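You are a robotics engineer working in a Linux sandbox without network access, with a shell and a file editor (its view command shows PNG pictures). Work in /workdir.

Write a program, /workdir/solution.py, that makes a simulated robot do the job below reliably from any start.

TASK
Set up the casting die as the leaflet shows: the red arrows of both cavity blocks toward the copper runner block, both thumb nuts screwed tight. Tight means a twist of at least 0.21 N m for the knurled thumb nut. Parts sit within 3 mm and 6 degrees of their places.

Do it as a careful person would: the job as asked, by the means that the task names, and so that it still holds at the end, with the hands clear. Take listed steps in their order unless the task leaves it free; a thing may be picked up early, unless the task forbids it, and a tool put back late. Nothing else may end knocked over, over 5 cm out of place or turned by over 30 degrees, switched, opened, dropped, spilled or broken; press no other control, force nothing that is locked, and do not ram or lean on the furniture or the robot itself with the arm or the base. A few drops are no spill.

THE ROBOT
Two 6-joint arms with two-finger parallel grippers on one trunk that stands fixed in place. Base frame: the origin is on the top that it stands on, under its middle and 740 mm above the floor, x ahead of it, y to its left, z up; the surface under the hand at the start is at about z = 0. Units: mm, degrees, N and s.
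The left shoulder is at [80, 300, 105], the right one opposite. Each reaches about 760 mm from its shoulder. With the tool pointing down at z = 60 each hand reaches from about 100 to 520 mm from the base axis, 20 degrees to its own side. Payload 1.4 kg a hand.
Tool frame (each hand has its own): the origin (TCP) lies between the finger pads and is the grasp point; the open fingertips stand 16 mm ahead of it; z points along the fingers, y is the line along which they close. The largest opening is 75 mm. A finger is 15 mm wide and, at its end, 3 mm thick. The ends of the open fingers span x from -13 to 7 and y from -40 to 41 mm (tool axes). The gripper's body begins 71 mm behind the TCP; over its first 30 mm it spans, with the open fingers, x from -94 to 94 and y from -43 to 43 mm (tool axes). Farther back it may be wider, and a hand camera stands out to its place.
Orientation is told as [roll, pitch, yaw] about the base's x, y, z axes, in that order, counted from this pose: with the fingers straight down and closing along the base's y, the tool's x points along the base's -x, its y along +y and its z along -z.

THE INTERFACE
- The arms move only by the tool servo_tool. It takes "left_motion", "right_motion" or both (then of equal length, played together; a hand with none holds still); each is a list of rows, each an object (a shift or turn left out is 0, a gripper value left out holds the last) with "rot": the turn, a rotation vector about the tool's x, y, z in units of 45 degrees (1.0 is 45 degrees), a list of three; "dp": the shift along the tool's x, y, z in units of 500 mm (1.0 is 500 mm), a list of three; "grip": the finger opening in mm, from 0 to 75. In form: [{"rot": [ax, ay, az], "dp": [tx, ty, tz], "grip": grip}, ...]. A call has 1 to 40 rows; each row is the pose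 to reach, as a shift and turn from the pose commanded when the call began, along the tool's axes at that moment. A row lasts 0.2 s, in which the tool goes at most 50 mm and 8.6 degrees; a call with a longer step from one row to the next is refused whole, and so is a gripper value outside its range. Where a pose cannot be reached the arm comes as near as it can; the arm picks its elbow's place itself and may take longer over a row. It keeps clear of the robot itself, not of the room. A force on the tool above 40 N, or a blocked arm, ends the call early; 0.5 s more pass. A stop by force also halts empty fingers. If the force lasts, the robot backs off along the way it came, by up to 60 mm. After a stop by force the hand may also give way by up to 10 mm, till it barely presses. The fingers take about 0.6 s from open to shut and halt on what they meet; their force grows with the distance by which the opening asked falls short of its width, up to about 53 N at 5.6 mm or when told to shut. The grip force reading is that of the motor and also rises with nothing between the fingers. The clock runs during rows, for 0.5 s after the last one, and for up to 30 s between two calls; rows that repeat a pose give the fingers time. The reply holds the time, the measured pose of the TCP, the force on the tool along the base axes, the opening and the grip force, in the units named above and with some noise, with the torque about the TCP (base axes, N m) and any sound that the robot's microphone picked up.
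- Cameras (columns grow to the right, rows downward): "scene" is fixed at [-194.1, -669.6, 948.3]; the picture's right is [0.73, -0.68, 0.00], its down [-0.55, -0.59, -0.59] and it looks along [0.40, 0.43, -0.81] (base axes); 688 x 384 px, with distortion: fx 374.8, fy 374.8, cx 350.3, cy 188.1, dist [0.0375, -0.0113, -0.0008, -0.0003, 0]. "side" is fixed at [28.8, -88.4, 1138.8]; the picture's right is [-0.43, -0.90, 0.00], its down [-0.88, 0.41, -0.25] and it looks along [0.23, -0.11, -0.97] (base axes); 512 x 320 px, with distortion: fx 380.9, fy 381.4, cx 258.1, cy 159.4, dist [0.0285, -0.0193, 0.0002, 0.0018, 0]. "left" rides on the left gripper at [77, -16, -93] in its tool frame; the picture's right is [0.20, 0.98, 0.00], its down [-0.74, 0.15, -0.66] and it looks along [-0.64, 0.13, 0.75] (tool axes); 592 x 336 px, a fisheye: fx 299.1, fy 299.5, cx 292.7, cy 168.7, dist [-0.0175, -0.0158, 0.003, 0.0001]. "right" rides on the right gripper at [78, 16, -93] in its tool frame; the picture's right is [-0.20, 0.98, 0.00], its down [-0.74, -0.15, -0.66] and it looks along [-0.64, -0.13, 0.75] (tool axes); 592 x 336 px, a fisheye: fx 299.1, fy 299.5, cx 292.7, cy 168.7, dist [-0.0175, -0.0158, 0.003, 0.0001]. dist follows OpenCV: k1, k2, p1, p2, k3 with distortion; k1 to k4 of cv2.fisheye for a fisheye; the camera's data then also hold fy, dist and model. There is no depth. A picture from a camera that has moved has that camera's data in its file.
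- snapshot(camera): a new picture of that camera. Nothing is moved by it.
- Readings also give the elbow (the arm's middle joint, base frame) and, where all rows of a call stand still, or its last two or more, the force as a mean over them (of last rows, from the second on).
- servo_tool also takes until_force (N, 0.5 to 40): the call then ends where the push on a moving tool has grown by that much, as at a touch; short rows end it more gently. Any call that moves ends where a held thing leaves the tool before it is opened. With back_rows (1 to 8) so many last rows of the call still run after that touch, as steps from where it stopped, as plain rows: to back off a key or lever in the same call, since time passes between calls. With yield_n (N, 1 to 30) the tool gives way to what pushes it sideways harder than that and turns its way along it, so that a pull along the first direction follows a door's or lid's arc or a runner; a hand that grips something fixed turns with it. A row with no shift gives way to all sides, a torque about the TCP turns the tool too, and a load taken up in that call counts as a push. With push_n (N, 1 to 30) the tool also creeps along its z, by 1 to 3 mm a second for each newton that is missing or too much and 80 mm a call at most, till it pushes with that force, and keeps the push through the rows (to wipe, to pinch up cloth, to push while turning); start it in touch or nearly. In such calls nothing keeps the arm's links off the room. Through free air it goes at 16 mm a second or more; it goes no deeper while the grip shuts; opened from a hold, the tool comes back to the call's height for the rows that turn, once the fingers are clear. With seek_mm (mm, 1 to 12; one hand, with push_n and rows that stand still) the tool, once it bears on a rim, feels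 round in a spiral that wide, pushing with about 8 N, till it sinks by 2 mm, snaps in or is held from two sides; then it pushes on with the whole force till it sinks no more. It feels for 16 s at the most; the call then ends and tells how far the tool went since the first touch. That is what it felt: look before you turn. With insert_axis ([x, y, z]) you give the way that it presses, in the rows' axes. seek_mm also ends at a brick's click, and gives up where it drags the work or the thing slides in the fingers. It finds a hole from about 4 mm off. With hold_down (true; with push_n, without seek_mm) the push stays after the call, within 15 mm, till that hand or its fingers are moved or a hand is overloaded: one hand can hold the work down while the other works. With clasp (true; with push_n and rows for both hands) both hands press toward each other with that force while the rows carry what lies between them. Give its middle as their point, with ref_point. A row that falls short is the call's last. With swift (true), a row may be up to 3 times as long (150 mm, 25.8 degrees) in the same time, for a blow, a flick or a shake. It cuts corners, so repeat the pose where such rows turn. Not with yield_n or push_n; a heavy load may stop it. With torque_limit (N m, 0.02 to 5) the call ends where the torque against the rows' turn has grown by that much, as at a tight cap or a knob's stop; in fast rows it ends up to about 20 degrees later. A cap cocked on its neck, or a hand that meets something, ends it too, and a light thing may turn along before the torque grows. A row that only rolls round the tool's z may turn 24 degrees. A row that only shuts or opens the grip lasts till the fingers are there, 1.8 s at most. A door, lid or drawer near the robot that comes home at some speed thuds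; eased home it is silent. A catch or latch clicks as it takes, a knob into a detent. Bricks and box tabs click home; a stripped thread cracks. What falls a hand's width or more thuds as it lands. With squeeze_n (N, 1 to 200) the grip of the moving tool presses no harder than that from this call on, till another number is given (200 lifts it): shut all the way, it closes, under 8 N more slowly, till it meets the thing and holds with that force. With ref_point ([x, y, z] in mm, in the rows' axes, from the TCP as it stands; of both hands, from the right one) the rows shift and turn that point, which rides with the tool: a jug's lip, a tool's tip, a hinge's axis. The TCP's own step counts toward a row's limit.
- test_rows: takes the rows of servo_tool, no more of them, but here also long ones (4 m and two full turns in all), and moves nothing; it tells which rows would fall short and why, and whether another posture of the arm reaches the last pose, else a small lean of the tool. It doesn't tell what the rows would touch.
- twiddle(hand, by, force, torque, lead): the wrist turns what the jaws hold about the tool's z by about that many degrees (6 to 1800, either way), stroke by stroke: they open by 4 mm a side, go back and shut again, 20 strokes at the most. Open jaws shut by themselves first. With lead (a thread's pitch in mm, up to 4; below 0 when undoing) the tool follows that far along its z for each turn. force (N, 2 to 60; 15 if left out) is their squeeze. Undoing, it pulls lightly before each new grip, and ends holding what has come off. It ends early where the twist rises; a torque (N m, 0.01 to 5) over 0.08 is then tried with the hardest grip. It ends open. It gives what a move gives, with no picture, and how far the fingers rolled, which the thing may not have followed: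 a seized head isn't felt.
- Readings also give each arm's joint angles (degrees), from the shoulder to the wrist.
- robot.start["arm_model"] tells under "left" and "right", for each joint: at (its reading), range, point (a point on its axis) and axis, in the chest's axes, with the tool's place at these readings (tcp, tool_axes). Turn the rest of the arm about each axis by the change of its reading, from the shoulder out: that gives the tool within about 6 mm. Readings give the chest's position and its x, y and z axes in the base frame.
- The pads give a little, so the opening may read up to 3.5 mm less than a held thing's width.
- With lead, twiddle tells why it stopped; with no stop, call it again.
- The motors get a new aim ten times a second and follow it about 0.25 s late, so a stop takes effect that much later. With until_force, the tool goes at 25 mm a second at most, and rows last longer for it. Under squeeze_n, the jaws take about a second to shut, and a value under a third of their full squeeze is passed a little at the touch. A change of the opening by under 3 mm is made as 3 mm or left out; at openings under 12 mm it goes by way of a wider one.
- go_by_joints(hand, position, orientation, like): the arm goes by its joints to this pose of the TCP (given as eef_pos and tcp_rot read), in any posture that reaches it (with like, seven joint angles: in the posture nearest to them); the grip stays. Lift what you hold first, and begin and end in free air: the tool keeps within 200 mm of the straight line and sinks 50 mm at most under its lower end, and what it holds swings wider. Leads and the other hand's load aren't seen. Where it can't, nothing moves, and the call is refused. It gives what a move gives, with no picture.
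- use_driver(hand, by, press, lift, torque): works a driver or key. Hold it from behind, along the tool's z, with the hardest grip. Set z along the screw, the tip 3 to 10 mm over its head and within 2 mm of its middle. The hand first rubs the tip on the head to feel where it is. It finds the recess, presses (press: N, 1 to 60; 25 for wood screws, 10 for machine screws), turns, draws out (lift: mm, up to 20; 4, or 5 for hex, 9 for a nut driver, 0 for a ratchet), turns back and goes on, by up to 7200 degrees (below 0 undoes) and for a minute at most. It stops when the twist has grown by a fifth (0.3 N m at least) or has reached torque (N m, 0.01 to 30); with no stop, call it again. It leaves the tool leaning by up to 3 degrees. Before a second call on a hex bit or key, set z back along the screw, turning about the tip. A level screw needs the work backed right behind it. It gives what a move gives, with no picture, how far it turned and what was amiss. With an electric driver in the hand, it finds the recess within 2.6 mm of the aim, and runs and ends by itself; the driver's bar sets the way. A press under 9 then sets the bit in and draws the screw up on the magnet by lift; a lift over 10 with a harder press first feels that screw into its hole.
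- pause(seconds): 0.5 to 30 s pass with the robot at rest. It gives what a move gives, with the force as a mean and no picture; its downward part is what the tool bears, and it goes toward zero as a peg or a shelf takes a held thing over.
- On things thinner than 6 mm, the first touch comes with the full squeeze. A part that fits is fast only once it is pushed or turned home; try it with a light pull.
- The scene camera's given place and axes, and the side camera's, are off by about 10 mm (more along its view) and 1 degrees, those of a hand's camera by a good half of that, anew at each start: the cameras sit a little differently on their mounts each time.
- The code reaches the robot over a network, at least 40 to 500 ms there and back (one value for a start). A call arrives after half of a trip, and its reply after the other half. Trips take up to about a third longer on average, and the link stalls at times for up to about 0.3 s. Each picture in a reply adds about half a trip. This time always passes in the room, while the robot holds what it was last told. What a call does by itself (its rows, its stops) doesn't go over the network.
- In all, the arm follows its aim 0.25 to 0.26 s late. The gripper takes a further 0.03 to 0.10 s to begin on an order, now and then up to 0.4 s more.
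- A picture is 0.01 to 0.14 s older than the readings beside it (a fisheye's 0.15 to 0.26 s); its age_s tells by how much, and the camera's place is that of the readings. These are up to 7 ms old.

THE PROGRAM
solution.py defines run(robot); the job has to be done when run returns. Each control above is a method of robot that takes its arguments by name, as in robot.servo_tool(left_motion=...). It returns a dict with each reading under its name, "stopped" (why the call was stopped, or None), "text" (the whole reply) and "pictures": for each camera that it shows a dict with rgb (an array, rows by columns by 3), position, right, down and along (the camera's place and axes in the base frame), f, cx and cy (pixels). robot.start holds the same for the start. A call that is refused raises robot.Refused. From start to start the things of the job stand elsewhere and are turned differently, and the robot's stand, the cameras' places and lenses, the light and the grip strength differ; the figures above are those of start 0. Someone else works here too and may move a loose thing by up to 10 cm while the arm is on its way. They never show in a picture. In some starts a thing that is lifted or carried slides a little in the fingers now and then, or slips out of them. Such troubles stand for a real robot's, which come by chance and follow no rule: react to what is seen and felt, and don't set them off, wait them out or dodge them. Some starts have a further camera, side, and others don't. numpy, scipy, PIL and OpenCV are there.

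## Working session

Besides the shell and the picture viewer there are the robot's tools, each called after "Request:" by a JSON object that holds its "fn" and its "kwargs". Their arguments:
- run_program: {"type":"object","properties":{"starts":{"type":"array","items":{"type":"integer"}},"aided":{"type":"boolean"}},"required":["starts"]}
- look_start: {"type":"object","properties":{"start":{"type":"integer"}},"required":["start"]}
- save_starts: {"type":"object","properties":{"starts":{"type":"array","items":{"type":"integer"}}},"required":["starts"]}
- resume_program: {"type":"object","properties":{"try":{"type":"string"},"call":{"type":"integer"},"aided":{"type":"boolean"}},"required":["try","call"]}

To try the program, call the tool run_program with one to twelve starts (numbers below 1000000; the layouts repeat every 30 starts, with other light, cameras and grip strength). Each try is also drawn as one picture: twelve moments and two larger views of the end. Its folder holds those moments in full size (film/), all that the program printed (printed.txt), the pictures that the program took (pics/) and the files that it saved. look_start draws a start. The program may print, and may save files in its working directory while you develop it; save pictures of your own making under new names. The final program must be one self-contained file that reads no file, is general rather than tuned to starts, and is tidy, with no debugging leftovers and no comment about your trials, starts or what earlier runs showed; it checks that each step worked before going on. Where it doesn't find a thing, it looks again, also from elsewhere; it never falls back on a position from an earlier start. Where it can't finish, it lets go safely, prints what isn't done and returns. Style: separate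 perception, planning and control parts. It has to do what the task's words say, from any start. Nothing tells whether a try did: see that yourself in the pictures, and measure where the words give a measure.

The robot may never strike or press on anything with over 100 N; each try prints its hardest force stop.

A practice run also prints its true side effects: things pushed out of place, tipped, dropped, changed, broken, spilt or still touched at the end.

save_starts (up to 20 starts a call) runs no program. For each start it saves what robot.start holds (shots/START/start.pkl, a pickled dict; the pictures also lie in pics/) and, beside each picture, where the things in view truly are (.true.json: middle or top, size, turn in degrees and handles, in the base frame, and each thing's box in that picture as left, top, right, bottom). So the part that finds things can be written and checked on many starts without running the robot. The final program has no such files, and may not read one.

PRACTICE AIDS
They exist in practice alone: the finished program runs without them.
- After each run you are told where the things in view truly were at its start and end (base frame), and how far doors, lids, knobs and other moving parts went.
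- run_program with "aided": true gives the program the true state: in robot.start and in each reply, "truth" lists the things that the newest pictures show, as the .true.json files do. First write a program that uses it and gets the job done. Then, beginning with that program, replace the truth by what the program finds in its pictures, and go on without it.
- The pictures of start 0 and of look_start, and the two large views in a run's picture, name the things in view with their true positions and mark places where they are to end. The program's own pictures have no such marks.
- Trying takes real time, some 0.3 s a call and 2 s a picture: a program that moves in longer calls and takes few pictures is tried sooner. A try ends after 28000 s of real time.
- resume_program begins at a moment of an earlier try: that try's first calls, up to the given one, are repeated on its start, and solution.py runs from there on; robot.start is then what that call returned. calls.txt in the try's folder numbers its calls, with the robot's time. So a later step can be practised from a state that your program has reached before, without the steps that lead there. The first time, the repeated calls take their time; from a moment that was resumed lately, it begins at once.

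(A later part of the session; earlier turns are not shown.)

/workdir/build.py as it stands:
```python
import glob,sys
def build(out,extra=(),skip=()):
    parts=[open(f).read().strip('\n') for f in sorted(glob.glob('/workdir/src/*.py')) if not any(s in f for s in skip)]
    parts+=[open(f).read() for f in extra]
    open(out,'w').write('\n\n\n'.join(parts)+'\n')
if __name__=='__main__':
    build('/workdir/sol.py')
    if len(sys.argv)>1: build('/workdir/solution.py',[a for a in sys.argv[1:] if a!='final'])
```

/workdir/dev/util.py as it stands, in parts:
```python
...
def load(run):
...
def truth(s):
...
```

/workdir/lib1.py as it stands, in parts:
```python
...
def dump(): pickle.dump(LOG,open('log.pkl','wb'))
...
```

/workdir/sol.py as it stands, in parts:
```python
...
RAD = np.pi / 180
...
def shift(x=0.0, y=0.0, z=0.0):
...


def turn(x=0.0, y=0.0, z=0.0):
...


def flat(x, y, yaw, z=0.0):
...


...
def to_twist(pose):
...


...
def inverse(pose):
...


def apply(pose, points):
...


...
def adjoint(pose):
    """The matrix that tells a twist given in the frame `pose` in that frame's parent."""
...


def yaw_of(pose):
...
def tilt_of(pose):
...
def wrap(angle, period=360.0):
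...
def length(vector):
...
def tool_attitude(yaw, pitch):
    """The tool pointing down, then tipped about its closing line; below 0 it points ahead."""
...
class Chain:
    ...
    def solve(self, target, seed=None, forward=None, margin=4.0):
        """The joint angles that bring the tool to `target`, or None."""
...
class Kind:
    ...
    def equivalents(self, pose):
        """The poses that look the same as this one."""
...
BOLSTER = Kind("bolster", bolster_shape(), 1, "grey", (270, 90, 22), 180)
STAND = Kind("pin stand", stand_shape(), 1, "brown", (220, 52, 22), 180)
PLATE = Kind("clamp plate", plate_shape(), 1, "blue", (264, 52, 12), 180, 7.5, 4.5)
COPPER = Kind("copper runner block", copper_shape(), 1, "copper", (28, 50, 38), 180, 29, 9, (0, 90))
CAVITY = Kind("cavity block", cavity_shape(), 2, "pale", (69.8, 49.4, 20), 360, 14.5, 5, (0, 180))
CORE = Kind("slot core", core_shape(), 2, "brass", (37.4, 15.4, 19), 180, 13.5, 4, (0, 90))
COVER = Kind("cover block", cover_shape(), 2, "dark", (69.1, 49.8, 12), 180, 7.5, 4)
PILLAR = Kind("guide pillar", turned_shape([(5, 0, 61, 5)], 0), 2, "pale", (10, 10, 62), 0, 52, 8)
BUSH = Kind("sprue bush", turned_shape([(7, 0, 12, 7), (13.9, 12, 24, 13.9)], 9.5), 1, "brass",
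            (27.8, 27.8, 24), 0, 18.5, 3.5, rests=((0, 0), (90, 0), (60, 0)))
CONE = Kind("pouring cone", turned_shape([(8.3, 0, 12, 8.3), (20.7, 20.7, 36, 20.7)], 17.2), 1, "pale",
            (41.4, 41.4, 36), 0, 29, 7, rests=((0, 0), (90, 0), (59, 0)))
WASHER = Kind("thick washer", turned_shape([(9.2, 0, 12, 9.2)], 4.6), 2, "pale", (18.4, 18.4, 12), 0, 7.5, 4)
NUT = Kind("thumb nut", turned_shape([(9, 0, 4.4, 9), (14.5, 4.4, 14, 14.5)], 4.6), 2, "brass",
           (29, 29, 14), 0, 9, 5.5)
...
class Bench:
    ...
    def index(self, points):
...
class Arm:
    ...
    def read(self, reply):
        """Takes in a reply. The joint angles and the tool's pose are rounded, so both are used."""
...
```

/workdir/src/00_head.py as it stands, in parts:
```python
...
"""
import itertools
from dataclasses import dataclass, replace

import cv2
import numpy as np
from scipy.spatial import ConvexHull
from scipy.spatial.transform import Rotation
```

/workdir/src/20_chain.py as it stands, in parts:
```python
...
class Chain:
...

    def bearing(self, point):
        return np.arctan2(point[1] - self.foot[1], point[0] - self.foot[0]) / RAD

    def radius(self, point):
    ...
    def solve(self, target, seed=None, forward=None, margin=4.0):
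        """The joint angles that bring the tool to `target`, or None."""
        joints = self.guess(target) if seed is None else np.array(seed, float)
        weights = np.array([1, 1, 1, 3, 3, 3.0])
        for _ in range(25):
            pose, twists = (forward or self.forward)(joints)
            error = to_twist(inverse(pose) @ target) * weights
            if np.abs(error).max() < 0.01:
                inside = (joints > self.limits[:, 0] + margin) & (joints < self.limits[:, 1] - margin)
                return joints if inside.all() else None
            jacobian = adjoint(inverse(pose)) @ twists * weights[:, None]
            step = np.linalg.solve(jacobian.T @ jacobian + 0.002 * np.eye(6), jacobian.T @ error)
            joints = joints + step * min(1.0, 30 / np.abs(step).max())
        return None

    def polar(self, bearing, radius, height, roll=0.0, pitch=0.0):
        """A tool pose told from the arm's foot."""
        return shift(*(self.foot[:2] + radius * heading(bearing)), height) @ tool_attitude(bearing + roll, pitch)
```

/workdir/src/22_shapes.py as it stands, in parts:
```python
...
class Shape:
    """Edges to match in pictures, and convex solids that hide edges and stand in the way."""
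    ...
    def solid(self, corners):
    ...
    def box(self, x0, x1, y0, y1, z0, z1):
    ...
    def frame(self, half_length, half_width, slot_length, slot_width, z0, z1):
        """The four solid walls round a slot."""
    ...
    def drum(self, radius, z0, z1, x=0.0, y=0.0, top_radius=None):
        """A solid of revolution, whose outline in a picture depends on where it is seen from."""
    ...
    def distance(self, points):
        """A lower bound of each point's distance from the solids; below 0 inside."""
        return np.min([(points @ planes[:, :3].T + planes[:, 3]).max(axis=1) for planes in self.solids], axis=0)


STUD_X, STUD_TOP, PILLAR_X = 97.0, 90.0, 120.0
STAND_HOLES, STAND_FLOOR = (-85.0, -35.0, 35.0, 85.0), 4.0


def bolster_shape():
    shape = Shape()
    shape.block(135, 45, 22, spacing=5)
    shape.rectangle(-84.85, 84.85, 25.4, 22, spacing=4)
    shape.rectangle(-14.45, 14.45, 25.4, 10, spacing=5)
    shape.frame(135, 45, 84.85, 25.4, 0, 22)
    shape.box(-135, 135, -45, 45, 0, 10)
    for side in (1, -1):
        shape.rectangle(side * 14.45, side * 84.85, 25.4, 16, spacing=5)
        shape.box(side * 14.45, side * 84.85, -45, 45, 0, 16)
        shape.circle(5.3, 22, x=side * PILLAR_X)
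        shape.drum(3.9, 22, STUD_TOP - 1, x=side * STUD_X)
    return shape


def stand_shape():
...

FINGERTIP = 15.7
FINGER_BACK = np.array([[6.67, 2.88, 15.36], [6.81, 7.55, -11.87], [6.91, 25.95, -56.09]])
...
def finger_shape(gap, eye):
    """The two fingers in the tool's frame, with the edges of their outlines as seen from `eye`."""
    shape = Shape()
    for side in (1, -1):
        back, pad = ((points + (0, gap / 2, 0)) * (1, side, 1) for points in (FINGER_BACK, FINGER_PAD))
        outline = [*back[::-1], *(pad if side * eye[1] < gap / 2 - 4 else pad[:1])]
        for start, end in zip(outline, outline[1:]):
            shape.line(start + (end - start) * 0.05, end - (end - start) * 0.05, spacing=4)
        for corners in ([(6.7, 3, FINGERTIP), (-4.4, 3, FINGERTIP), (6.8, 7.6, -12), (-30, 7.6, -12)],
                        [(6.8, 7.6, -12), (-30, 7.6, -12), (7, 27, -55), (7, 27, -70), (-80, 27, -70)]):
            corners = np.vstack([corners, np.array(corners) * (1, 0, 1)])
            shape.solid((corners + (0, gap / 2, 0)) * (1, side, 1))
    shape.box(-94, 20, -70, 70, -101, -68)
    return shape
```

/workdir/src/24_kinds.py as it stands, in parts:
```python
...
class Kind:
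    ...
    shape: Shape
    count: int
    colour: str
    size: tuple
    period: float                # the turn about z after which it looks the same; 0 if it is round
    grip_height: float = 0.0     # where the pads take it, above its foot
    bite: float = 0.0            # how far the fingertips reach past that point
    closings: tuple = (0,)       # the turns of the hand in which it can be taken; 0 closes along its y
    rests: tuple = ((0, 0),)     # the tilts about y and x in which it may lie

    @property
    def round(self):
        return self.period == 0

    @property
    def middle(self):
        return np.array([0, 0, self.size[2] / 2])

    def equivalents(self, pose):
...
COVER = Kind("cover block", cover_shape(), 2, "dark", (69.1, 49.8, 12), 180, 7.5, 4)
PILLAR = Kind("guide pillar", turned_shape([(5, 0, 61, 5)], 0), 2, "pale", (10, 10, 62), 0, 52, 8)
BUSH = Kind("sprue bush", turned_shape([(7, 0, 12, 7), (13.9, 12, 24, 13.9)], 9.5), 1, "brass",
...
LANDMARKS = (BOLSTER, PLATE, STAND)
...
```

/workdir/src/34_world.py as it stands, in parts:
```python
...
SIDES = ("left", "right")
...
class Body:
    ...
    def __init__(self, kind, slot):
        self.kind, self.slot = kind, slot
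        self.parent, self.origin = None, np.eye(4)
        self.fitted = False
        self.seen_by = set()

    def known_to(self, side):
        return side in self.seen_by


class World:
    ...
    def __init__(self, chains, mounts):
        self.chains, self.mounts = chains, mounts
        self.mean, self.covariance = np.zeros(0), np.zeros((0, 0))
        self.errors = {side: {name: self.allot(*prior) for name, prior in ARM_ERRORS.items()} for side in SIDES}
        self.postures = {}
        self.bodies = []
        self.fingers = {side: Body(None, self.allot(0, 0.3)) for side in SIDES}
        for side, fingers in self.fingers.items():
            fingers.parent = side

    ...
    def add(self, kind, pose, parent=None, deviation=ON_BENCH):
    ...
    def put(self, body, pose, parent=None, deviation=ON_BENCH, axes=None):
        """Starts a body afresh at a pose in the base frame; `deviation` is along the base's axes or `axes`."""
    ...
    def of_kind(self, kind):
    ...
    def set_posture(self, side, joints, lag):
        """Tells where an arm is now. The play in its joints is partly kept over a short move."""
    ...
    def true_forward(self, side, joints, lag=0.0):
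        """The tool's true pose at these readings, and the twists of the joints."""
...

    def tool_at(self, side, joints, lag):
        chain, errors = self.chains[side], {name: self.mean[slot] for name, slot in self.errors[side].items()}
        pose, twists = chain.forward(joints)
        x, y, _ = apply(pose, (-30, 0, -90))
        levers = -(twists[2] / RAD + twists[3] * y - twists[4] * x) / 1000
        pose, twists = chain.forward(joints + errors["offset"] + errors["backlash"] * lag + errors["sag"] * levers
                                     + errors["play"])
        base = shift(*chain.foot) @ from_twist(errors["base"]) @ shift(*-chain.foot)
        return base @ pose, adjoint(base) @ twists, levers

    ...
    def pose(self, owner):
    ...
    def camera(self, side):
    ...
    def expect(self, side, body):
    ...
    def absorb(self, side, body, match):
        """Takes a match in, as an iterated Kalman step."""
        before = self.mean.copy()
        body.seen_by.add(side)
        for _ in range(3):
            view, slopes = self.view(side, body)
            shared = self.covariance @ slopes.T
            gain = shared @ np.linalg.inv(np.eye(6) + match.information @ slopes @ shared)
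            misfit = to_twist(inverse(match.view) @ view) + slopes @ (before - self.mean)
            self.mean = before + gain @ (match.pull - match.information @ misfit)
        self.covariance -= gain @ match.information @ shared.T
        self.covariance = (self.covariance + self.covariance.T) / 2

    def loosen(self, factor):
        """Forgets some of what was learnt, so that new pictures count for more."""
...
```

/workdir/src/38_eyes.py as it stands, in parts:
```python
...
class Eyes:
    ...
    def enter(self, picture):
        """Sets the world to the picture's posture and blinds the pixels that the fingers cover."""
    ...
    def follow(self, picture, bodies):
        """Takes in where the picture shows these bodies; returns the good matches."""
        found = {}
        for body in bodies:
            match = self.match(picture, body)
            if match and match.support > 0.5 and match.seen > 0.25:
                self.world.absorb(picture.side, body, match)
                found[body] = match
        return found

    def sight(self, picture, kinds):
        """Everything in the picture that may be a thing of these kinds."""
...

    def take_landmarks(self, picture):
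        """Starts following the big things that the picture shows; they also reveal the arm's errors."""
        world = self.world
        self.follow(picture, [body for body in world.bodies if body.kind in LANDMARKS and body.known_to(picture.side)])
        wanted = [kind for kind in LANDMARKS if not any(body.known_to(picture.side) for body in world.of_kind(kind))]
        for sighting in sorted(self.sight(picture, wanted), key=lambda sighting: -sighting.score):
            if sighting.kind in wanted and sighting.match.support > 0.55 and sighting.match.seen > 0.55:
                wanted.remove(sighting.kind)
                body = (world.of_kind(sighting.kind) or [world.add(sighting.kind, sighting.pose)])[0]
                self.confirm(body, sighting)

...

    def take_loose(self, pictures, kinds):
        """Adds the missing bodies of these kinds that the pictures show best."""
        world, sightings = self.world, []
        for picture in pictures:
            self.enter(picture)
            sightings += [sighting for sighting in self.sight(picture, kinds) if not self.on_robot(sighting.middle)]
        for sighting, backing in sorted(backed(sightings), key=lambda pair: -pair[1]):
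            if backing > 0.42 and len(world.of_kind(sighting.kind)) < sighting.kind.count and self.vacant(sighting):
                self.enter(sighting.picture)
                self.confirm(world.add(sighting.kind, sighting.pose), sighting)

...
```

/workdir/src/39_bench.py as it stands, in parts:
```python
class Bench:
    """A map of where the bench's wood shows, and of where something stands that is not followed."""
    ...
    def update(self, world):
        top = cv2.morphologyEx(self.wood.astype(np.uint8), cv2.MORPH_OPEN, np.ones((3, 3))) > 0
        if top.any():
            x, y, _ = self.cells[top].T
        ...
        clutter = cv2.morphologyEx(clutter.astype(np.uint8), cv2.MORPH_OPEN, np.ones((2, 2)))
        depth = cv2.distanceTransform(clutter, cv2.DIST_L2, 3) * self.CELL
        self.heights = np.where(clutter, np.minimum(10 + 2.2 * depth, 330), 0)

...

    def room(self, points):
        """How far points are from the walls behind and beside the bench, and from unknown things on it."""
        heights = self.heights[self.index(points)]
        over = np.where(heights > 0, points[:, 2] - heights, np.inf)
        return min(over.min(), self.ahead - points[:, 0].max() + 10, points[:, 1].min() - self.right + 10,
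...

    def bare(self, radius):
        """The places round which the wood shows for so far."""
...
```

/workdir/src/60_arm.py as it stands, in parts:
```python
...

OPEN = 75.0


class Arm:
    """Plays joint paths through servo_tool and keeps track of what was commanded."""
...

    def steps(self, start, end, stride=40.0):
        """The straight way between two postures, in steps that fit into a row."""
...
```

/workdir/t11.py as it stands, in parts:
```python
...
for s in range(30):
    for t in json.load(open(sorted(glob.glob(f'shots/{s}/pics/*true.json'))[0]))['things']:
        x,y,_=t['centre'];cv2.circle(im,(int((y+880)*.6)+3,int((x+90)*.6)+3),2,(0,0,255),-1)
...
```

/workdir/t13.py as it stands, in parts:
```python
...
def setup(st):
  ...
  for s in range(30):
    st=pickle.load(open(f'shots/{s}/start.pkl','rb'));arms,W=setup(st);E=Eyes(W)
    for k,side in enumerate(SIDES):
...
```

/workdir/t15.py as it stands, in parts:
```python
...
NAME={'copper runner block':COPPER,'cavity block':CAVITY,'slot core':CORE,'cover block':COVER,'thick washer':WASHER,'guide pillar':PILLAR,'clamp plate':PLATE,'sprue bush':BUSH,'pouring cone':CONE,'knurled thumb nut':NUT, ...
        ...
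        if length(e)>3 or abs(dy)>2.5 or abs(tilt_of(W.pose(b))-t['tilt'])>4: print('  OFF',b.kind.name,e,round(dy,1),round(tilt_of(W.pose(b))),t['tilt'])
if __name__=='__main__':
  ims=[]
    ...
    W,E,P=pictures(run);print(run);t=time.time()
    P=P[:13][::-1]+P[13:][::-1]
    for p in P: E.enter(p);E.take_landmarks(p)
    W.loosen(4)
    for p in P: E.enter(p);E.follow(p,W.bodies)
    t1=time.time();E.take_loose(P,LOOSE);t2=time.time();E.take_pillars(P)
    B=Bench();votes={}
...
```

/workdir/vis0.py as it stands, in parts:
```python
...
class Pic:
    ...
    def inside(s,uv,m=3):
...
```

View /workdir/v/f.png

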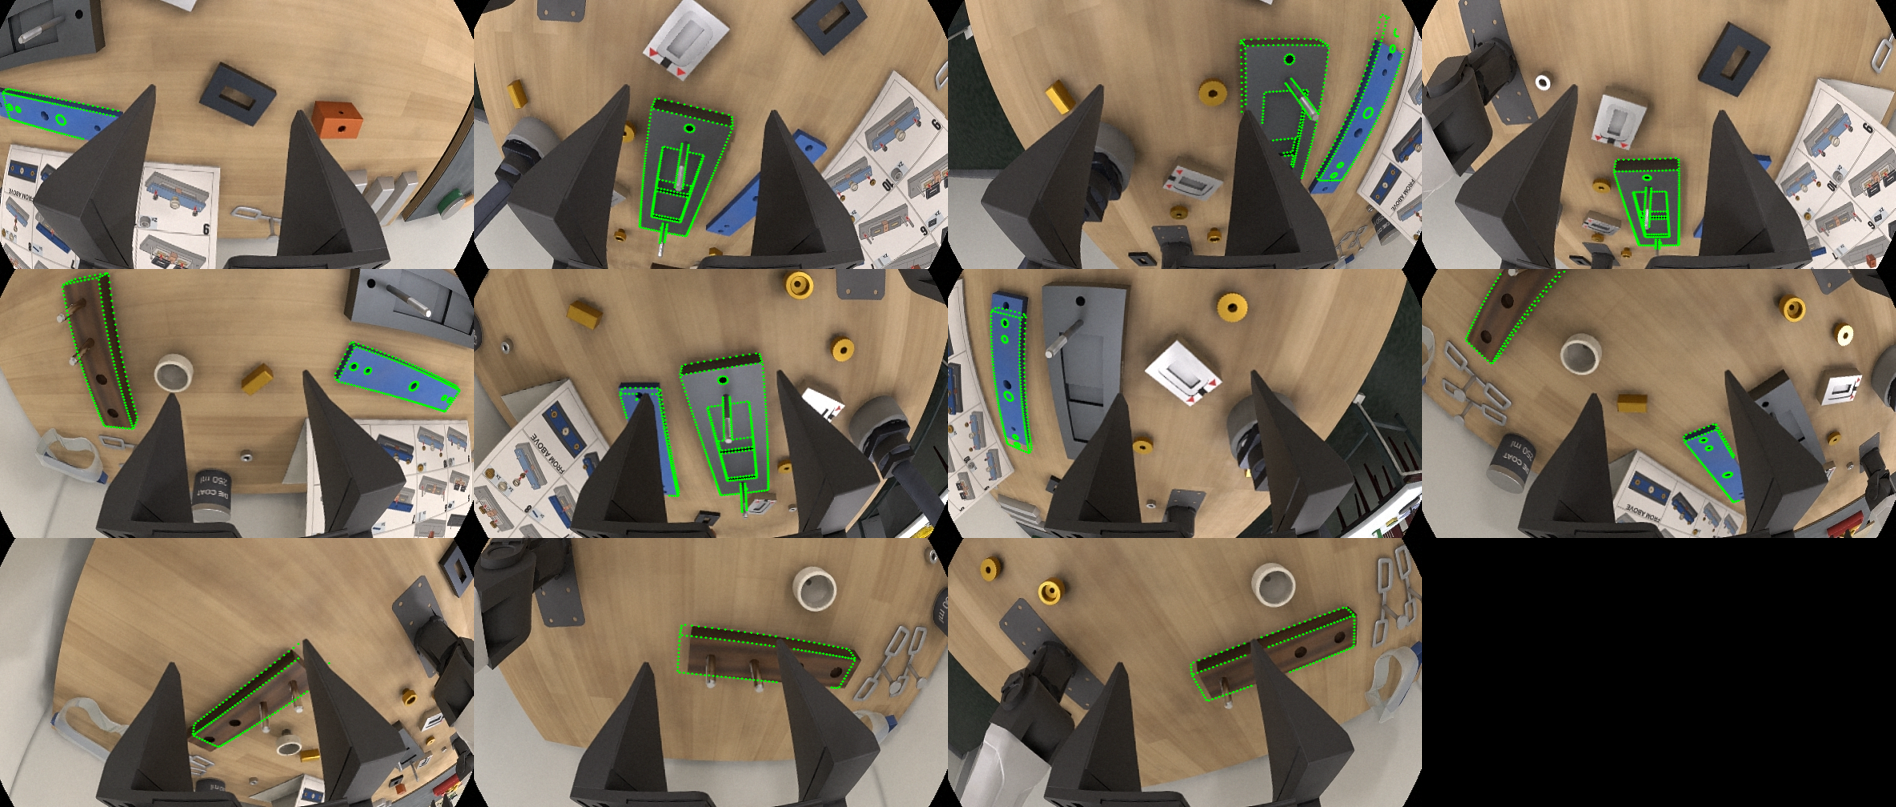

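```bash
cd /workdir && python3 - <<'E'
import re
def sub(f,a,b):
    s=open(f).read();assert a in s,(f,a);open(f,'w').write(s.replace(a,b))
s=open('src/38_eyes.py').read()
a=s.index('    def take_landmarks');b=s.index('    def take_loose')
s=s[:a]+'''    def take_landmarks(self, pictures):
        """Starts following the big things, best sightings first; they also reveal the arms' errors."""
        world, sightings = self.world, []
        for picture in pictures:
            self.enter(picture)
            sightings += self.sight(picture, LANDMARKS)
        for sighting in sorted(sightings, key=lambda sighting: -sighting.match.support * sighting.match.seen):
            if sighting.match.support > 0.58 and sighting.match.seen > 0.5:
                self.enter(sighting.picture)
                self.confirm((world.of_kind(sighting.kind) or [world.add(sighting.kind, sighting.pose)])[0], sighting)
        world.loosen(4)
        for picture in pictures:
            self.enter(picture)
            self.follow(picture, world.bodies)

    def confirm(self, body, sighting):
        """Takes a sighting in as one of this body, which may be followed half a turn round."""
        match = sighting.match
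        if not body.kind.round and abs(wrap(yaw_of(sighting.pose) - yaw_of(self.world.pose(body)))) > 90:
            flip = adjoint(turn(z=180))
            match = replace(match, view=match.view @ turn(z=180), information=flip.T @ match.information @ flip,
                            pull=flip.T @ match.pull)
        self.world.absorb(sighting.picture.side, body, match)

'''+s[b:]
s=s.replace('''            if match and match.support > 0.5 and match.seen > 0.25:
                self.world.absorb(picture.side, body, match)
                found[body] = match''','''            if match and match.support > body.kind.least_support and match.seen > 0.25 \\
                    and self.world.absorb(picture.side, body, match):
                found[body] = match''')
open('src/38_eyes.py','w').write(s)
sub('src/34_world.py','''        """Takes a match in, as an iterated Kalman step."""
        before = self.mean.copy()
        body.seen_by.add(side)
''','''        """Takes a match in, as an iterated Kalman step, unless it is too surprising."""
        view, covariance = self.expect(side, body)
        urge = match.pull + match.information @ to_twist(inverse(view) @ match.view)
        spread = match.information + match.information @ covariance @ match.information
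        if urge @ np.linalg.solve(spread + 1e-3 * np.eye(6), urge) > 45:
            return False
        before = self.mean.copy()
''')
sub('src/34_world.py','''        self.covariance = (self.covariance + self.covariance.T) / 2
''','''        self.covariance = (self.covariance + self.covariance.T) / 2
        return True
''')
sub('src/34_world.py','''        self.seen_by = set()

    def known_to(self, side):
        return side in self.seen_by
''','')
sub('src/24_kinds.py','''    rests: tuple = ((0, 0),)     # the tilts about y and x in which it may lie
''','''    rests: tuple = ((0, 0),)     # the tilts about y and x in which it may lie
    least_support: float = 0.5   # the share of its edges that a picture has to bear out
''')
sub('src/24_kinds.py','''(10, 10, 62), 0, 52, 8)''','''(10, 10, 62), 0, 52, 8,
              least_support=0.33)''')
sub('t15.py','''    P=P[:13][::-1]+P[13:][::-1]
    for p in P: E.enter(p);E.take_landmarks(p)
    W.loosen(4)
    for p in P: E.enter(p);E.follow(p,W.bodies)
''','''    E.take_landmarks(P)
''')
E
python3 build.py && python3 t15.py 009_start0 009_start18 009_start10 009_start23 009_start12; python3 - <<'E'
import sys;sys.path.insert(0,'/workdir')
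from t13 import *
st=pickle.load(open('/workdir/shots/0/start.pkl','rb'));arms,W=setup(st)
for s in SIDES:
    c=arms[s].chain;print(c.limits.T,c.rest,c.points,c.axes,sep='\n')
E
```

```text
009_start0
2.425307035446167 14.334993839263916 1.7354834079742432 [[-4, -4, -4, -2, 0, -4], [-4, -4, -4, -4, -4]] 720.0 600.0 -850.0
gauge [10.23  3.07 -0.77] rms [0.34 0.37 0.18] 18
009_start18
2.1631598472595215 15.106698513031006 1.7759668827056885 [[2, 2, 4, 4, 1, 4, 1, 3], [4, 1, 2, 4, 2, 3, 4]] 720.0 500.0 -950.0
gauge [ 0.4   1.6  -1.47] rms [0.46 0.55 0.17] 18
009_start10
2.544218063354492 15.698977708816528 1.808506965637207 [[4, 3, 3, 2, 3, 2, 2, 2], [4, 1, 4, 2, 4, 4]] 620.0 590.0 -860.0
gauge [4.31 1.31 0.26] rms [0.44 0.41 0.17] 18
009_start23
3.1364362239837646 14.068102359771729 1.7159271240234375 [[-1, -4, -4, -4, -4, -1], [4, 4, 4, 4, 3, 4, 2]] 667.8999999999905 750.0 -710.0
gauge [ 7.39  2.75 -0.73] rms [0.47 0.42 0.18] 18
009_start12
2.515260696411133 13.468005418777466 1.8036911487579346 [[2, 4, 2, 4, 1], [4, 4, 4, 3, 4, 1]] 720.0 800.0 -650.0
gauge [ 0.53 -3.29  0.13] rms [0.39 0.39 0.18] 18
[[-148.  -88.    2.  -88.    2. -118.]
 [ 173.  118.  175.   88.  178.  118.]]
[ 0.52 25.3  76.17 79.07 89.21  0.81]
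[[ 60.  300.   64. ]
 [ 80.  299.8 104.9]
 [192.8 298.8 343.6]
 [444.8 296.5 353.7]
 [483.6 296.2 279.3]
 [443.8 296.1 244.4]]
[[ 0.    0.   -1.  ]
 [ 0.01  1.    0.  ]
 [ 0.01  1.    0.  ]
 [ 0.01  1.    0.  ]
 [ 1.   -0.01 -0.01]
 [ 0.01  0.01  1.  ]]
[[-148.  -88.    2.  -88.    2. -118.]
 [ 173.  118.  175.   88.  178.  118.]]
[ 0.44 25.85 73.64 81.66 89.31  0.87]
[[  60.  -300.    64. ]
 [  80.  -299.8  104.9]
 [ 195.1 -298.9  342.5]
 [ 446.6 -297.   361.3]
 [ 484.6 -296.7  286.5]
 [ 444.4 -296.6  252. ]]
[[ 0.    0.    1.  ]
 [-0.01  1.    0.  ]
 [-0.01  1.    0.  ]
 [-0.01  1.    0.  ]
 [-1.   -0.01  0.02]
 [-0.02  0.01 -1.  ]]
```

```bash
cd /workdir && python3 - <<'E'
def sub(f,a,b):
    s=open(f).read();assert a in s,(f,a);open(f,'w').write(s.replace(a,b))
sub('src/00_head.py','import itertools\nfrom dataclasses import dataclass, replace\n','import itertools\nfrom dataclasses import dataclass, replace\nfrom functools import cached_property, lru_cache\n')
sub('src/22_shapes.py','''for planes in self.solids], axis=0)
''','''for planes in self.solids], axis=0)

    @cached_property
    def probes(self):
        """Points spread over the solids' surfaces."""
        points = [self.corners]
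        for corners in self.pieces:
            for a, b in {tuple(sorted(pair)) for face in ConvexHull(corners).simplices
                         for pair in itertools.combinations(face, 2)}:
                points.append(np.linspace(corners[a], corners[b], 2 + int(length(corners[a] - corners[b]) / 9)))
        points = np.vstack(points)
        return points[np.unique(np.round(points / 5), axis=0, return_index=True)[1]]

    @cached_property
    def bounds(self):
        return self.corners.min(axis=0), self.corners.max(axis=0)

    def nearest(self, points, limit):
        """The least distance of these points from the solids, or `limit` if that is less."""
        near = points[np.all((points > self.bounds[0] - limit) & (points < self.bounds[1] + limit), axis=1)]
        return min(limit, self.distance(near).min()) if len(near) else limit
''')
sub('src/22_shapes.py','''    shape.box(-94, 20, -70, 70, -101, -68)
    return shape
''','''    shape.box(-94, 20, -70, 70, -101, -68)
    return shape


@lru_cache
def hand_shape(gap):
    """The fingers, the gripper's body and its camera."""
    shape = Shape()
    for corners in finger_shape(gap, (0, 0, 0)).pieces[:-1]:
        shape.solid(corners)
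    shape.box(-94, 20, -50, 50, -140, -71)
    shape.box(20, 98, -43, 43, -140, -71)
    return shape


def trunk_shape(feet):
    """The robot's mast and the feet of its arms."""
    shape = Shape()
    shape.drum(50, 0, 330)
    for x, y, _ in feet:
        shape.box(x - 36, x + 36, y - 100, y + 100, 0, 6)
        shape.drum(36, 0, 120, x, y)
    return shape
''')
sub('src/20_chain.py','''    def bearing(self''','''    def spine(self, joints):
        """Points along the links from the shoulder to the wrist."""
        links = self.links(joints)
        knots = (np.einsum("jab,jb->ja", links[:, :3, :3], self.points) + links[:, :3, 3])[1:]
        return np.vstack([np.linspace(a, b, count) for a, b, count in zip(knots, knots[1:], (7, 7, 3, 2))])

    def slack(self, joints):
        """How far the joints are from their limits."""
        return min((joints - self.limits[:, 0]).min(), (self.limits[:, 1] - joints).min())

    def bearing(self''')
sub('src/20_chain.py','''                inside = (joints > self.limits[:, 0] + margin) & (joints < self.limits[:, 1] - margin)
                return joints if inside.all() else None''','''                return joints if self.slack(joints) > margin else None''')
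sub('src/34_world.py','''    def tool_at(self''','''    def solve(self, side, target, seed=None, margin=3.0):
        """The readings at which the tool truly is at `target`, or None."""
        chain = self.chains[side]
        if seed is None:
            seed = chain.solve(target, margin=-12) if chain.radius(target[:3, 3]) < 720 else None
        return None if seed is None else chain.solve(target, seed, lambda joints: self.true_forward(side, joints), margin)

    def tool_at(self''')
sub('src/39_bench.py','''    def room(self, points):
        """How far points are from the walls behind and beside the bench, and from unknown things on it."""
        heights = self.heights[self.index(points)]
''','''    def room(self, points):
        """How far points are from the walls behind and beside the bench, and from unknown things on it."""
        heights = self.heights[self.index(points)]
''')
sub('src/39_bench.py','''        depth = cv2.distanceTransform(''','''        clutter = cv2.morphologyEx(clutter, cv2.MORPH_CLOSE, np.ones((4, 4))) * (clutter | ~top)
        depth = cv2.distanceTransform(''')
E
cat > src/26_die.py <<'E'
@dataclass(eq=False)
class Seat:
    """A part's place in the bolster's frame."""
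    kind: Kind
    x: float
    z: float
    depth: float                 # how far above its place the part first meets the die
    lane: tuple = ()             # (outward, up) from its place: points to pass on the way in
    body: object = None

    @property
    def outward(self):
        return np.sign(self.x)

    @property
    def pose(self):
        return flat(self.x, 0, 180 if self.x > 0 else 0, self.z)

    @property
    def approach(self):
        """Shifts from its place that lead down to just over the first touch."""
        return [shift(self.outward * out, 0, up) for out, up in self.lane or [(0, self.depth + HOVER)]]


HOVER = 11.0


def leaflet():
    """The steps of the leaflet after the bolster, each with the seats that it fills."""
    def pair(kind, x, *more):
        return [Seat(kind, x, *more), Seat(kind, -x, *more)]

    return [
        [Seat(COPPER, 0, 10, 12)],
        pair(CAVITY, 49.5, 16, 6, ((-14, 52), (4, 44), (4, 6 + HOVER))),
        pair(CORE, 49.5, 28, 5.8, ((0, 30), (0, 8 + HOVER))),
        pair(COVER, 49.5, 36, 12, ((-8, 30), (0.7, 12 + HOVER))),
        pair(PILLAR, PILLAR_X, 4, 18, ((8, 38), (0, 18 + HOVER))),
        [Seat(PLATE, 0, 48, 42)],
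        [Seat(BUSH, 0, 48, 12)],
        [Seat(CONE, 0, 60, 12)],
        pair(WASHER, STUD_X, 60, 30),
        pair(NUT, STUD_X, 72, 18),
    ]
E
cat > src/50_space.py <<'E'
# ======================================================================================
# Planning: free space
# ======================================================================================

ROOMY = 25.0
LINK_RADIUS = 42.0
HIGH_POSTURE = np.array([0.0, -5, 85, 80, 90, 0])


def distance_between(shape, pose, other, other_pose):
    relative = inverse(other_pose) @ pose
    return min(other.nearest(apply(relative, shape.probes), ROOMY), shape.nearest(apply(inverse(relative), other.probes), ROOMY))


class Space:
    """What stands in one arm's way at the moment."""

    def __init__(self, world, bench, side, moved=()):
        """`moved` gives other poses for some bodies; None takes one away."""
        self.world, self.bench, self.side, self.chain = world, bench, side, world.chains[side]
        poses = {body: world.pose(body) for body in world.bodies if body.parent != side} | dict(moved)
        self.things = [(body, body.kind.shape, pose) for body, pose in poses.items() if pose is not None]
        other = SIDES[side == "left"]
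        self.things.append((None, hand_shape(OPEN), world.pose(other)))
        self.other_spine = world.chains[other].spine(world.postures[other][0])
        self.middles = np.array([apply(pose, np.mean(shape.bounds, axis=0)) for _, shape, pose in self.things])
        self.radii = np.array([length(np.ptp(shape.bounds, axis=0)) / 2 for _, shape, _ in self.things])

    def room_of(self, shape, pose, spare=None):
        """How far a shape is from everything but the bench's top and the body `spare`."""
        points = apply(pose, shape.probes)
        room = min(self.world.trunk.nearest(points, ROOMY), self.bench.room(points),
                   cdist(points[::3], self.other_spine).min() - LINK_RADIUS)
        for index in np.flatnonzero(cdist(self.middles, points[::3]).min(axis=1) < self.radii + ROOMY):
            body, other, other_pose = self.things[index]
            if body is None or body is not spare:
                room = min(room, distance_between(shape, pose, other, other_pose))
        return room

    def room(self, joints, gap, load=None, spare=None):
        """The room round the arm, its hand and its load (a shape and its pose in the hand), and the room below them."""
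        tool = self.world.true_forward(self.side, joints)[0]
        spine, hand = self.chain.spine(joints), hand_shape(2 * round(gap / 2))
        flanks = (spine[2:, None] + LINK_RADIUS * np.array([[1, 0, 0], [0, 1, 0], [0, -1, 0], [0, 0, -1]])).reshape(-1, 3)
        room = min(self.bench.room(flanks), cdist(spine, self.other_spine).min() - 2 * LINK_RADIUS,
                   np.hypot(*spine[:, :2].T).min() - 50 - LINK_RADIUS + 15)
        below = np.inf
        for shape, pose in [(hand, tool)] + ([(load[0], tool @ load[1])] if load else []):
            room = min(room, self.room_of(shape, pose, spare),
                       shape.nearest(apply(inverse(pose), spine[:7]), 2 * LINK_RADIUS) - LINK_RADIUS + 12)
            below = min(below, apply(pose, shape.corners)[:, 2].min())
        return room, below

    def room_along(self, corners, gap, load, enough):
        """The least room on the straight ways between postures; near both ends less is needed."""
        path = np.vstack([corners[:1]] + [self.chain.steps(a, b, 22) for a, b in zip(corners, corners[1:])])
        places = np.array([self.chain.pose(joints)[:3, 3] for joints in path])
        turned = np.minimum(np.abs(path - path[0]).max(axis=1), np.abs(path - path[-1]).max(axis=1))
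        away = np.maximum(cdist(places, places[[0, -1]]).min(axis=1), turned)
        least = ROOMY
        for index in np.random.default_rng(0).permutation(np.arange(1, len(path) - 1)):
            least = min(least, min(self.room(path[index], gap, load)) + max(0, 16 - away[index] / 3))
            if least < enough:
                break
        return least

    def route(self, start, end, gap, load=None):
        """Postures that lead from one to another in free air, the lowest way first; None if there is none."""
        def raised(joints, share):
            return joints + (HIGH_POSTURE - joints) * share * np.array([0, 1, 1, 1, 1, 0])

        def detours():
            yield []
            for shares in sorted(itertools.product((0.12, 0.3, 0.6, 1.0), repeat=2), key=sum):
                yield [raised(start, shares[0]), raised(end, shares[1])]
            random = np.random.default_rng(0)
            for _ in range(150):
                middle = raised(start + (end - start) * random.random(), 1) + random.normal(size=6) * (15, 20, 15, 10, 0, 60)
                yield [raised(start, random.random()), np.clip(middle, *(self.chain.limits + (6, -6)).T), raised(end, random.random())]

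        best = (3.0, None)
        for detour in detours():
            room = self.room_along([start, *detour, end], gap, load, best[0])
            if room > best[0]:
                best = (room, [*detour, end])
            if best[0] > 18 or (best[0] > 12 and len(detour) > 2):
                break
        return best[1]
E
cat > src/52_planner.py <<'E'
# ======================================================================================
# Planning: grasps and moves
# ======================================================================================

PITCHES = (0, -10, 10, -20, 20, -30, 30, -37, 37)
STEEP_PITCHES = (-45, 45, -53, 53, -60, 60)


@dataclass
class Move:
    """A body's way to a goal in one grip: the tool's pose in the body's frame at both ends."""
    body: Body
    side: str
    take: np.ndarray
    leave: np.ndarray
    goal: np.ndarray
    seat: Seat
    cost: float

    @property
    def width(self):
        return width_across(self.body.kind, self.take)


def width_across(kind, grasp):
    return float(np.abs(grasp[:2, 1]) @ kind.size[:2]) if not kind.round else kind.size[0]


def grasp_of(kind, closing, pitch):
    return shift(z=kind.grip_height) @ tool_attitude(closing, pitch) @ shift(z=kind.bite - FINGERTIP)


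def opening_for(width):
    return min(width + 20, OPEN)


def lift_for(body):
    return 42.0 if body.kind is PILLAR else 32.0


class Planner:
    """Chooses the arm and the grasp for each part, and free places where a part can change hands."""

    def __init__(self, world, bench):
        self.world, self.bench = world, bench

    def effort(self, space, body, tools, gap):
        """What it costs to bring the hand through these poses, the first one at the body; inf if it can't be done."""
        joints, cost = None, 0.0
        postures = []
        for tool in tools:
            joints = self.world.solve(space.side, tool, joints, margin=4.5)
            if joints is None:
                return np.inf
            postures.append(joints)
        for joints in (postures[0], postures[-1]):
            room, below = space.room(joints, gap, spare=body)
            if room < 1.5 or below < 1.5:
                return np.inf
            cost = max(cost, 12 / room + max(0, 12 - space.chain.slack(joints)) / 6)
        return cost + space.chain.radius(tools[0][:3, 3]) / 200 + abs(postures[0][5]) / 200 + abs(tools[0][2, 1]) * 30

    def best_turn(self, space, body, pose, grasp, ways, gap):
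        """Of the grasps that look alike, the cheapest for a body at this pose, with its cost."""
        grasps = [spin @ grasp for spin in body.kind.equivalents(np.eye(4))]
        grasps = [grasp for grasp in grasps if abs((pose @ grasp)[2, 1]) < 0.2 and (pose @ grasp)[2, 2] < -0.45]
        costs = [self.effort(space, body, [way @ grasp for way in (pose, *ways)], gap) for grasp in grasps]
        return min(zip(costs, grasps), key=lambda pair: pair[0], default=(np.inf, None))

    def direct(self, body, pose, goal, seat=None, sides=SIDES, pitches=None):
        """The best move that takes a body from a pose to a goal in one grip, or None."""
        kind, best = body.kind, None
        if pitches is None:
            pitches = (0,) if seat and kind is NUT else PITCHES + (STEEP_PITCHES if tilt_of(pose) > 20 else ())
        if seat:
            ways_in = [goal @ inverse(seat.pose) @ way @ seat.pose for way in seat.approach[::-1]]
        else:
            ways_in = [shift(z=lift_for(body)) @ goal]
        for side in sorted(sides, key=lambda side: self.world.chains[side].radius(pose[:3, 3])):
            space = Space(self.world, self.bench, side, {body: None})
            for pitch, closing in itertools.product(pitches, kind.closings):
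                cost = abs(pitch) / 12
                if best and best.cost < cost + 3:
                    continue
                grasp = grasp_of(kind, closing, pitch)
                width = width_across(kind, grasp)
                taking, take = self.best_turn(space, body, pose, grasp, [shift(z=lift_for(body)) @ pose], opening_for(width))
                if taking < np.inf:
                    leaving, leave = self.best_turn(space, body, goal, grasp, ways_in, width + 8)
                    if cost + taking + leaving < (best.cost if best else np.inf):
                        best = Move(body, side, take, leave, goal, seat, cost + taking + leaving)
        return best

    def free_places(self, body, toward):
        """Places on the bare bench with room round them, those near a point first."""
        reach = length(body.kind.size[:2]) / 2
        places = self.bench.bare(reach + 15)
        others = np.vstack([apply(self.world.pose(other), other.kind.shape.probes)
                            for other in self.world.bodies if other is not body] + [self.world.trunk.probes])
        places = places[places[:, 0] > 60]
        room = cdist(places[:, :2], others[:, :2]).min(axis=1) - reach
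        places, room = places[room > 18], room[room > 18]
        chosen = []
        for index in np.argsort(np.linalg.norm(places[:, :2] - toward[:2], axis=1) - 4 * np.minimum(room, 45)):
            if all(length(places[index] - other) > 45 for other in chosen):
                chosen.append(places[index])
                yield places[index]

    def relay(self, body, goal, seat):
        """A move to a free place from which the body can be taken to its seat, or None."""
        kind, pose = body.kind, self.world.pose(body)
        toward = np.array([230.0, (pose[1, 3] + 2 * goal[1, 3]) / 3])
        for place in itertools.islice(self.free_places(body, toward), 14):
            moves = []
            for yaw in [0] if kind.round else np.arange(0, kind.period, 45):
                stop = flat(*place[:2], yaw)
                first = self.direct(body, pose, stop)
                second = first and self.direct(body, stop, goal, seat, pitches=None if kind is NUT else PITCHES[:3])
                if second:
                    moves.append((first.cost + second.cost, first))
            if moves:
                return min(moves, key=lambda pair: pair[0])[1]
        return None

    def next_move(self, bodies, seats):
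        """The next move toward filling one of these seats with one of these bodies, or None."""
        die = self.world.pose(self.world.of_kind(BOLSTER)[0])
        pairs = sorted(itertools.product(bodies, seats),
                       key=lambda pair: length((self.world.pose(pair[0]) - die @ pair[1].pose)[:3, 3]))
        for body, seat in pairs:
            move = self.direct(body, self.world.pose(body), die @ seat.pose, seat)
            if move:
                return move
        for body, seat in pairs:
            move = self.relay(body, die @ seat.pose, seat)
            if move:
                return move
        return None
E
python3 - <<'E'
def sub(f,a,b):
    s=open(f).read();assert a in s,(f,a);open(f,'w').write(s.replace(a,b))
import os;os.chdir('/workdir')
sub('src/00_head.py','from scipy.spatial.transform','from scipy.spatial.distance import cdist\nfrom scipy.spatial.transform')
sub('src/34_world.py','''        self.postures = {}
''','''        self.trunk = trunk_shape([chain.foot for chain in chains.values()])
        self.postures = {}
''')
s=open('src/60_arm.py').read();a=s.index('    def steps');open('src/60_arm.py','w').write(s[:a].replace('OPEN = 75.0\n\n\n',''))
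sub('src/22_shapes.py','FINGERTIP = 15.7','OPEN, FINGERTIP = 75.0, 15.7')
sub('src/20_chain.py','''    def polar(''','''    def steps(self, start, end, stride=36.0):
        """The straight way between two postures, in steps of at most `stride` and a sixth of that in degrees."""
        poses = [self.pose(joints) for joints in np.linspace(start, end, 5)]
        twists = np.array([to_twist(inverse(a) @ b) for a, b in zip(poses, poses[1:])])
        pace = 4 * max(np.linalg.norm(twists[:, :3], axis=1).max(), 6 * np.linalg.norm(twists[:, 3:], axis=1).max())
        return np.linspace(start, end, 2 + int(pace / stride))[1:]

    def polar(''')
E
python3 build.py; cat > t20.py <<'E'
from t15 import *
def fake(s):
    st=pickle.load(open(f'shots/{s}/start.pkl','rb'));arms,W=setup(st)
    T={}
    for f in sorted(glob.glob(f'shots/{s}/pics/*true.json')):
        for t in json.load(open(f))['things']: T[(t['name'],tuple(t['centre']))]=t
    for t in T.values():
        k=NAME[t['name']];pose=shift(*t['centre'])@turn(z=t['yaw'])@turn(y=t['tilt'] if t['tilt']>10 else 0)@shift(*-k.middle)
        if k is BOLSTER: pose[2,3]=0
        if k is STAND: pose[2,3]=0
        W.add(k,pose)
    bo=W.pose(W.of_kind(BOLSTER)[0])[:3,3]
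    B=Bench();d=B.cells-bo;B.wood=(abs(d[...,1])<700)&(d[...,0]<435)&(d[...,0]>-395);B.other=~B.wood
    leaf=(abs(d[...,1])<200)&(d[...,0]>225);B.wood&=~leaf;B.other|=leaf;B.update(W)
    for a in arms.values(): W.set_posture(a.side,a.chain.solve(a.chain.polar(0,170,150)),np.zeros(6))
    return arms,W,B
if __name__=='__main__':
  for s in map(int,sys.argv[1:]):
    arms,W,B=fake(s);P=Planner(W,B);out=[];t=time.time()
    for seats in leaflet():
        for i in range(6):
            free=[x for x in seats if not x.body];bodies=[b for b in W.of_kind(seats[0].kind) if not b.fitted]
            if not free or not bodies: break
            m=P.next_move(bodies,free)
            if not m: out.append('FAIL '+seats[0].kind.name);break
            sp=Space(W,B,m.side,{m.body:None});pose=W.pose(m.body)
            q0=W.solve(m.side,shift(z=lift_for(m.body))@pose@m.take)
            q1=W.solve(m.side,(m.goal@inverse(m.seat.pose)@m.seat.approach[0]@m.seat.pose if m.seat else shift(z=lift_for(m.body))@m.goal)@m.leave)
            r=sp.route(q0,q1,m.width,(m.body.kind.shape,inverse(m.take)))
            pitch=180-tilt_of(m.take)
            if r is None or len(r)>3 or not m.seat or pitch>15 or m.cost>11: out.append(f"{m.body.kind.name.split()[-2][:3]}{m.body.kind.name.split()[-1][:3]}:{m.side[0]}p{pitch:.0f}c{m.cost:.0f}"+('' if m.seat else 'R')+('NOROUTE' if r is None else 'D' if len(r)>3 else ''))
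            W.put(m.body,m.goal)
            if m.seat: m.seat.body=m.body;m.body.fitted=True
    print(s,len(W.bodies),round(time.time()-t),' '.join(out),flush=True)
E
timeout 550 python3 t20.py 0 1 2
```

```text
Traceback (most recent call last):
  File "/workdir/t20.py", line 19, in <module>
    arms,W,B=fake(s);P=Planner(W,B);out=[];t=time.time()
             ~~~~^^^
  File "/workdir/t20.py", line 12, in fake
    bo=W.pose(W.of_kind(BOLSTER)[0])[:3,3]
              ~~~~~~~~~~~~~~~~~~^^^
IndexError: list index out of range
```

```bash
cd /workdir && cat t_list.py; ls shots/0 shots/0/pics; python3 -c "
import json,glob
for f in sorted(glob.glob('shots/0/pics/*true.json')):
    d=json.load(open(f));print(f,[t['name'][:6] for t in d['things']])
print(d['things'][0])"
```

```text
import json,glob,pickle,numpy as np
for s in range(30):
    fs=sorted(glob.glob(f'shots/{s}/pics/*true.json'))
    if not fs: continue
    T=json.load(open(fs[0]))['things']
    st=pickle.load(open(f'shots/{s}/start.pkl','rb'))
    print(s,len(T),list(st['pictures']),' '.join(f"{t['name'].split()[-1][:4] if t['name'].split()[-1]!='block' else t['name'][:4]}({t['centre'][0]:.0f},{t['centre'][1]:.0f},{t['yaw']:.0f})" for t in T))
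shots/0:
pics
start.pkl

shots/0/pics:
000_left.json
000_left.png
000_left.true.json
000_right.json
000_right.png
000_right.true.json
000_scene.json
000_scene.png
000_scene.true.json
000_side.json
000_side.png
000_side.true.json
shots/0/pics/000_left.true.json ['copper', 'cavity', 'slot c', 'cover ', 'thick ', 'cavity', 'slot c', 'cover ', 'thick ', 'guide ', 'guide ', 'clamp ', 'sprue ', 'pourin', 'knurle', 'knurle']
shots/0/pics/000_right.true.json ['copper', 'cavity', 'slot c', 'cover ', 'thick ', 'cavity', 'slot c', 'cover ', 'thick ', 'guide ', 'guide ', 'clamp ', 'sprue ', 'pourin', 'knurle', 'knurle']
shots/0/pics/000_scene.true.json ['copper', 'cavity', 'slot c', 'cover ', 'thick ', 'cavity', 'slot c', 'cover ', 'thick ', 'guide ', 'guide ', 'clamp ', 'sprue ', 'pourin', 'knurle', 'knurle']
shots/0/pics/000_side.true.json ['copper', 'cavity', 'slot c', 'cover ', 'thick ', 'cavity', 'slot c', 'cover ', 'thick ', 'guide ', 'guide ', 'clamp ', 'sprue ', 'pourin', 'knurle', 'knurle']
{'name': 'copper runner block', 'centre': [453.0, 148.0, 19.0], 'size': [28.0, 50.0, 38.0], 'yaw': -128.0, 'tilt': 0, 'foot_top_z': [0.0, 38.0], 'box': [118, 151, 135, 171]}
```

```bash
cd /workdir && cat > t21.py <<'E'
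from t15 import *
out={}
for s in range(30):
    st=pickle.load(open(f'shots/{s}/start.pkl','rb'));p=st['pictures']['side'];T=truth(s)
    R=np.array([p['right'],p['down'],p['along']]);K=np.array([[p['f'],0,p['cx']],[0,p['fy'],p['cy']],[0,0,1]])
    pl=[t for t in T if 'plate' in t['name']][0]['centre'];C=np.array([t['centre'] for t in T if t['name']!='die bolster'])
    x={10:185,23:235}.get(s,285);best=[]
    rgb=p['rgb'].astype(float)
    for y in np.arange(-320,321,10):
        g=np.array([[x+a,y+b,20] for a in np.linspace(-38,38,7) for b in np.linspace(-128,128,21)],float)
        u=cv2.projectPoints((g-p['position'])@R.T,np.zeros(3),np.zeros(3),K,np.array(p['dist']))[0][:,0].round().astype(int)
        c=rgb[u[:,1].clip(0,rgb.shape[0]-1),u[:,0].clip(0,rgb.shape[1]-1)]
        d=np.maximum(abs(C[:,0]-x)-45,abs(C[:,1]-y)-135).min()
        best.append((np.mean(np.log((c[:,0]+5)/(c[:,2]+5))>0.25)+(d<25)+abs(y-pl[1])/500,y))
    out[s]=(x,min(best)[1]);print(s,out[s][1],pl[1],end=' | ')
pickle.dump(out,open('v/bol.pkl','wb'))
E
python3 t21.py; python3 - <<'E'
import os;os.chdir('/workdir')
s=open('t20.py').read()
s=s.replace("    bo=W.pose(","""    if not W.of_kind(BOLSTER): W.add(BOLSTER,flat(*pickle.load(open('v/bol.pkl','rb'))[s],-90))
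    if not W.of_kind(STAND) and len(W.of_kind(PILLAR))==2:
        a,b=sorted((W.pose(x)[:3,3] for x in W.of_kind(PILLAR)),key=lambda p:p[0]);d=(b-a)/length(b-a)
        W.add(STAND,flat(*(a+85*d)[:2],np.arctan2(d[1],d[0])/RAD))
    bo=W.pose(""")
open('t20.py','w').write(s)
E
timeout 550 python3 t20.py 0 1 2
```

```text
0 -150 -146.0 | 1 -70 65.0 | 2 -160 -124.0 | 3 -170 -191.0 | 4 -160 -173.0 | 5 -260 -231.0 | 6 70 95.0 | 7 240 250.0 | 8 240 304.0 | 9 160 206.0 | 10 -160 -88.0 | 11 40 38.0 | 12 50 -7.0 | 13 150 158.0 | 14 -260 -239.0 | 15 -220 -250.0 | 16 -250 -237.0 | 17 -160 -166.0 | 18 -240 -192.0 | 19 30 26.0 | 20 240 292.0 | 21 40 21.0 | 22 150 146.0 | 23 -10 -3.0 | 24 -50 -49.0 | 25 290 253.0 | 26 -70 -90.0 | 27 70 25.0 | 28 240 296.0 | 29 170 190.0 | 0 18 8 runblo:lp20c9 cavblo:lp30c7R
1 18 10 slocor:lp0c7D covblo:rp20c7R guipil:rp0c7D
2 18 9 runblo:lp30c10 cavblo:lp0c4R thunut:rp0c8D
```

```bash
cd /workdir && export OMP_NUM_THREADS=1 OPENBLAS_NUM_THREADS=1; (python3 t20.py $(seq 3 16) > v/p1.txt 2>&1 &) ; python3 t20.py $(seq 17 29) > v/p2.txt 2>&1; sleep 20; cat v/p1.txt v/p2.txt
```

```text
3 18 7 slocor:lp20c15 FAIL sprue bush
4 18 9 cavblo:lp20c15 cavblo:rp20c7R clapla:rp0c7D
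5 18 8 runblo:rp30c8 sprbus:rp20c15
6 18 11 cavblo:lp30c13 guipil:rp37c10D
7 18 16 runblo:lp20c8 covblo:rp0c5R covblo:lp0c5D sprbus:rp10c6R thiwas:rp30c16
8 18 20 cavblo:lp20c10D cavblo:rp20c7R covblo:lp0c6D sprbus:lp20c13 thiwas:rp10c6R thunut:rp0c5R
9 18 13 covblo:rp10c10D guipil:rp10c5R sprbus:rp20c16 poucon:lp20c7 thunut:lp0c7D
10 18 12 cavblo:rp10c11D slocor:lp30c8RD slocor:rp0c7D covblo:rp10c7D covblo:lp0c4R thunut:rp37c12RNOROUTE
11 18 11 covblo:lp20c10R guipil:rp30c9D
12 18 11 cavblo:lp30c6R slocor:rp20c15 guipil:rp30c9D thiwas:rp0c7NOROUTE
13 18 13 guipil:rp10c5R sprbus:rp20c14 poucon:rp20c7
14 18 10 cavblo:rp10c17D FAIL cover block FAIL sprue bush
15 16 10 cavblo:lp20c15 slocor:lp10c10D FAIL cover block
16 18 7 thiwas:lp20c15
17 18 8 cavblo:rp20c11 covblo:lp10c8D
18 18 12 slocor:lp37c15D covblo:lp0c5R covblo:rp0c5D FAIL cover block thiwas:rp37c15
19 18 12 cavblo:rp0c3R covblo:rp30c9R guipil:rp20c9 thunut:rp0c6D
20 18 14 covblo:rp10c9R covblo:lp0c5D guipil:lp37c11 thunut:lp20c6R
21 18 11 cavblo:rp0c4R cavblo:lp0c9D guipil:rp30c9D
22 18 13 cavblo:rp20c15 slocor:rp20c14 guipil:rp0c5R sprbus:rp20c13 poucon:rp20c7
23 18 22 cavblo:rp10c13 slocor:lp30c18D FAIL thick washer
24 18 9 guipil:rp10c7D
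25 18 11 slocor:lp0c8D covblo:lp10c9D guipil:rp20c9 guipil:lp20c9
26 17 25 cavblo:lp20c14D FAIL cavity block covblo:rp20c8 guipil:rp0c7D FAIL pouring cone FAIL thick washer
27 18 12 cavblo:rp0c5R cavblo:lp0c9D slocor:rp0c7D guipil:rp37c10D
28 18 15 slocor:rp0c4R covblo:rp10c9R covblo:lp0c5D guipil:lp37c10 thunut:rp0c6R
29 18 13 cavblo:lp20c12 guipil:rp0c5R clapla:lp0c7D sprbus:rp20c14 thunut:rp0c5R
```

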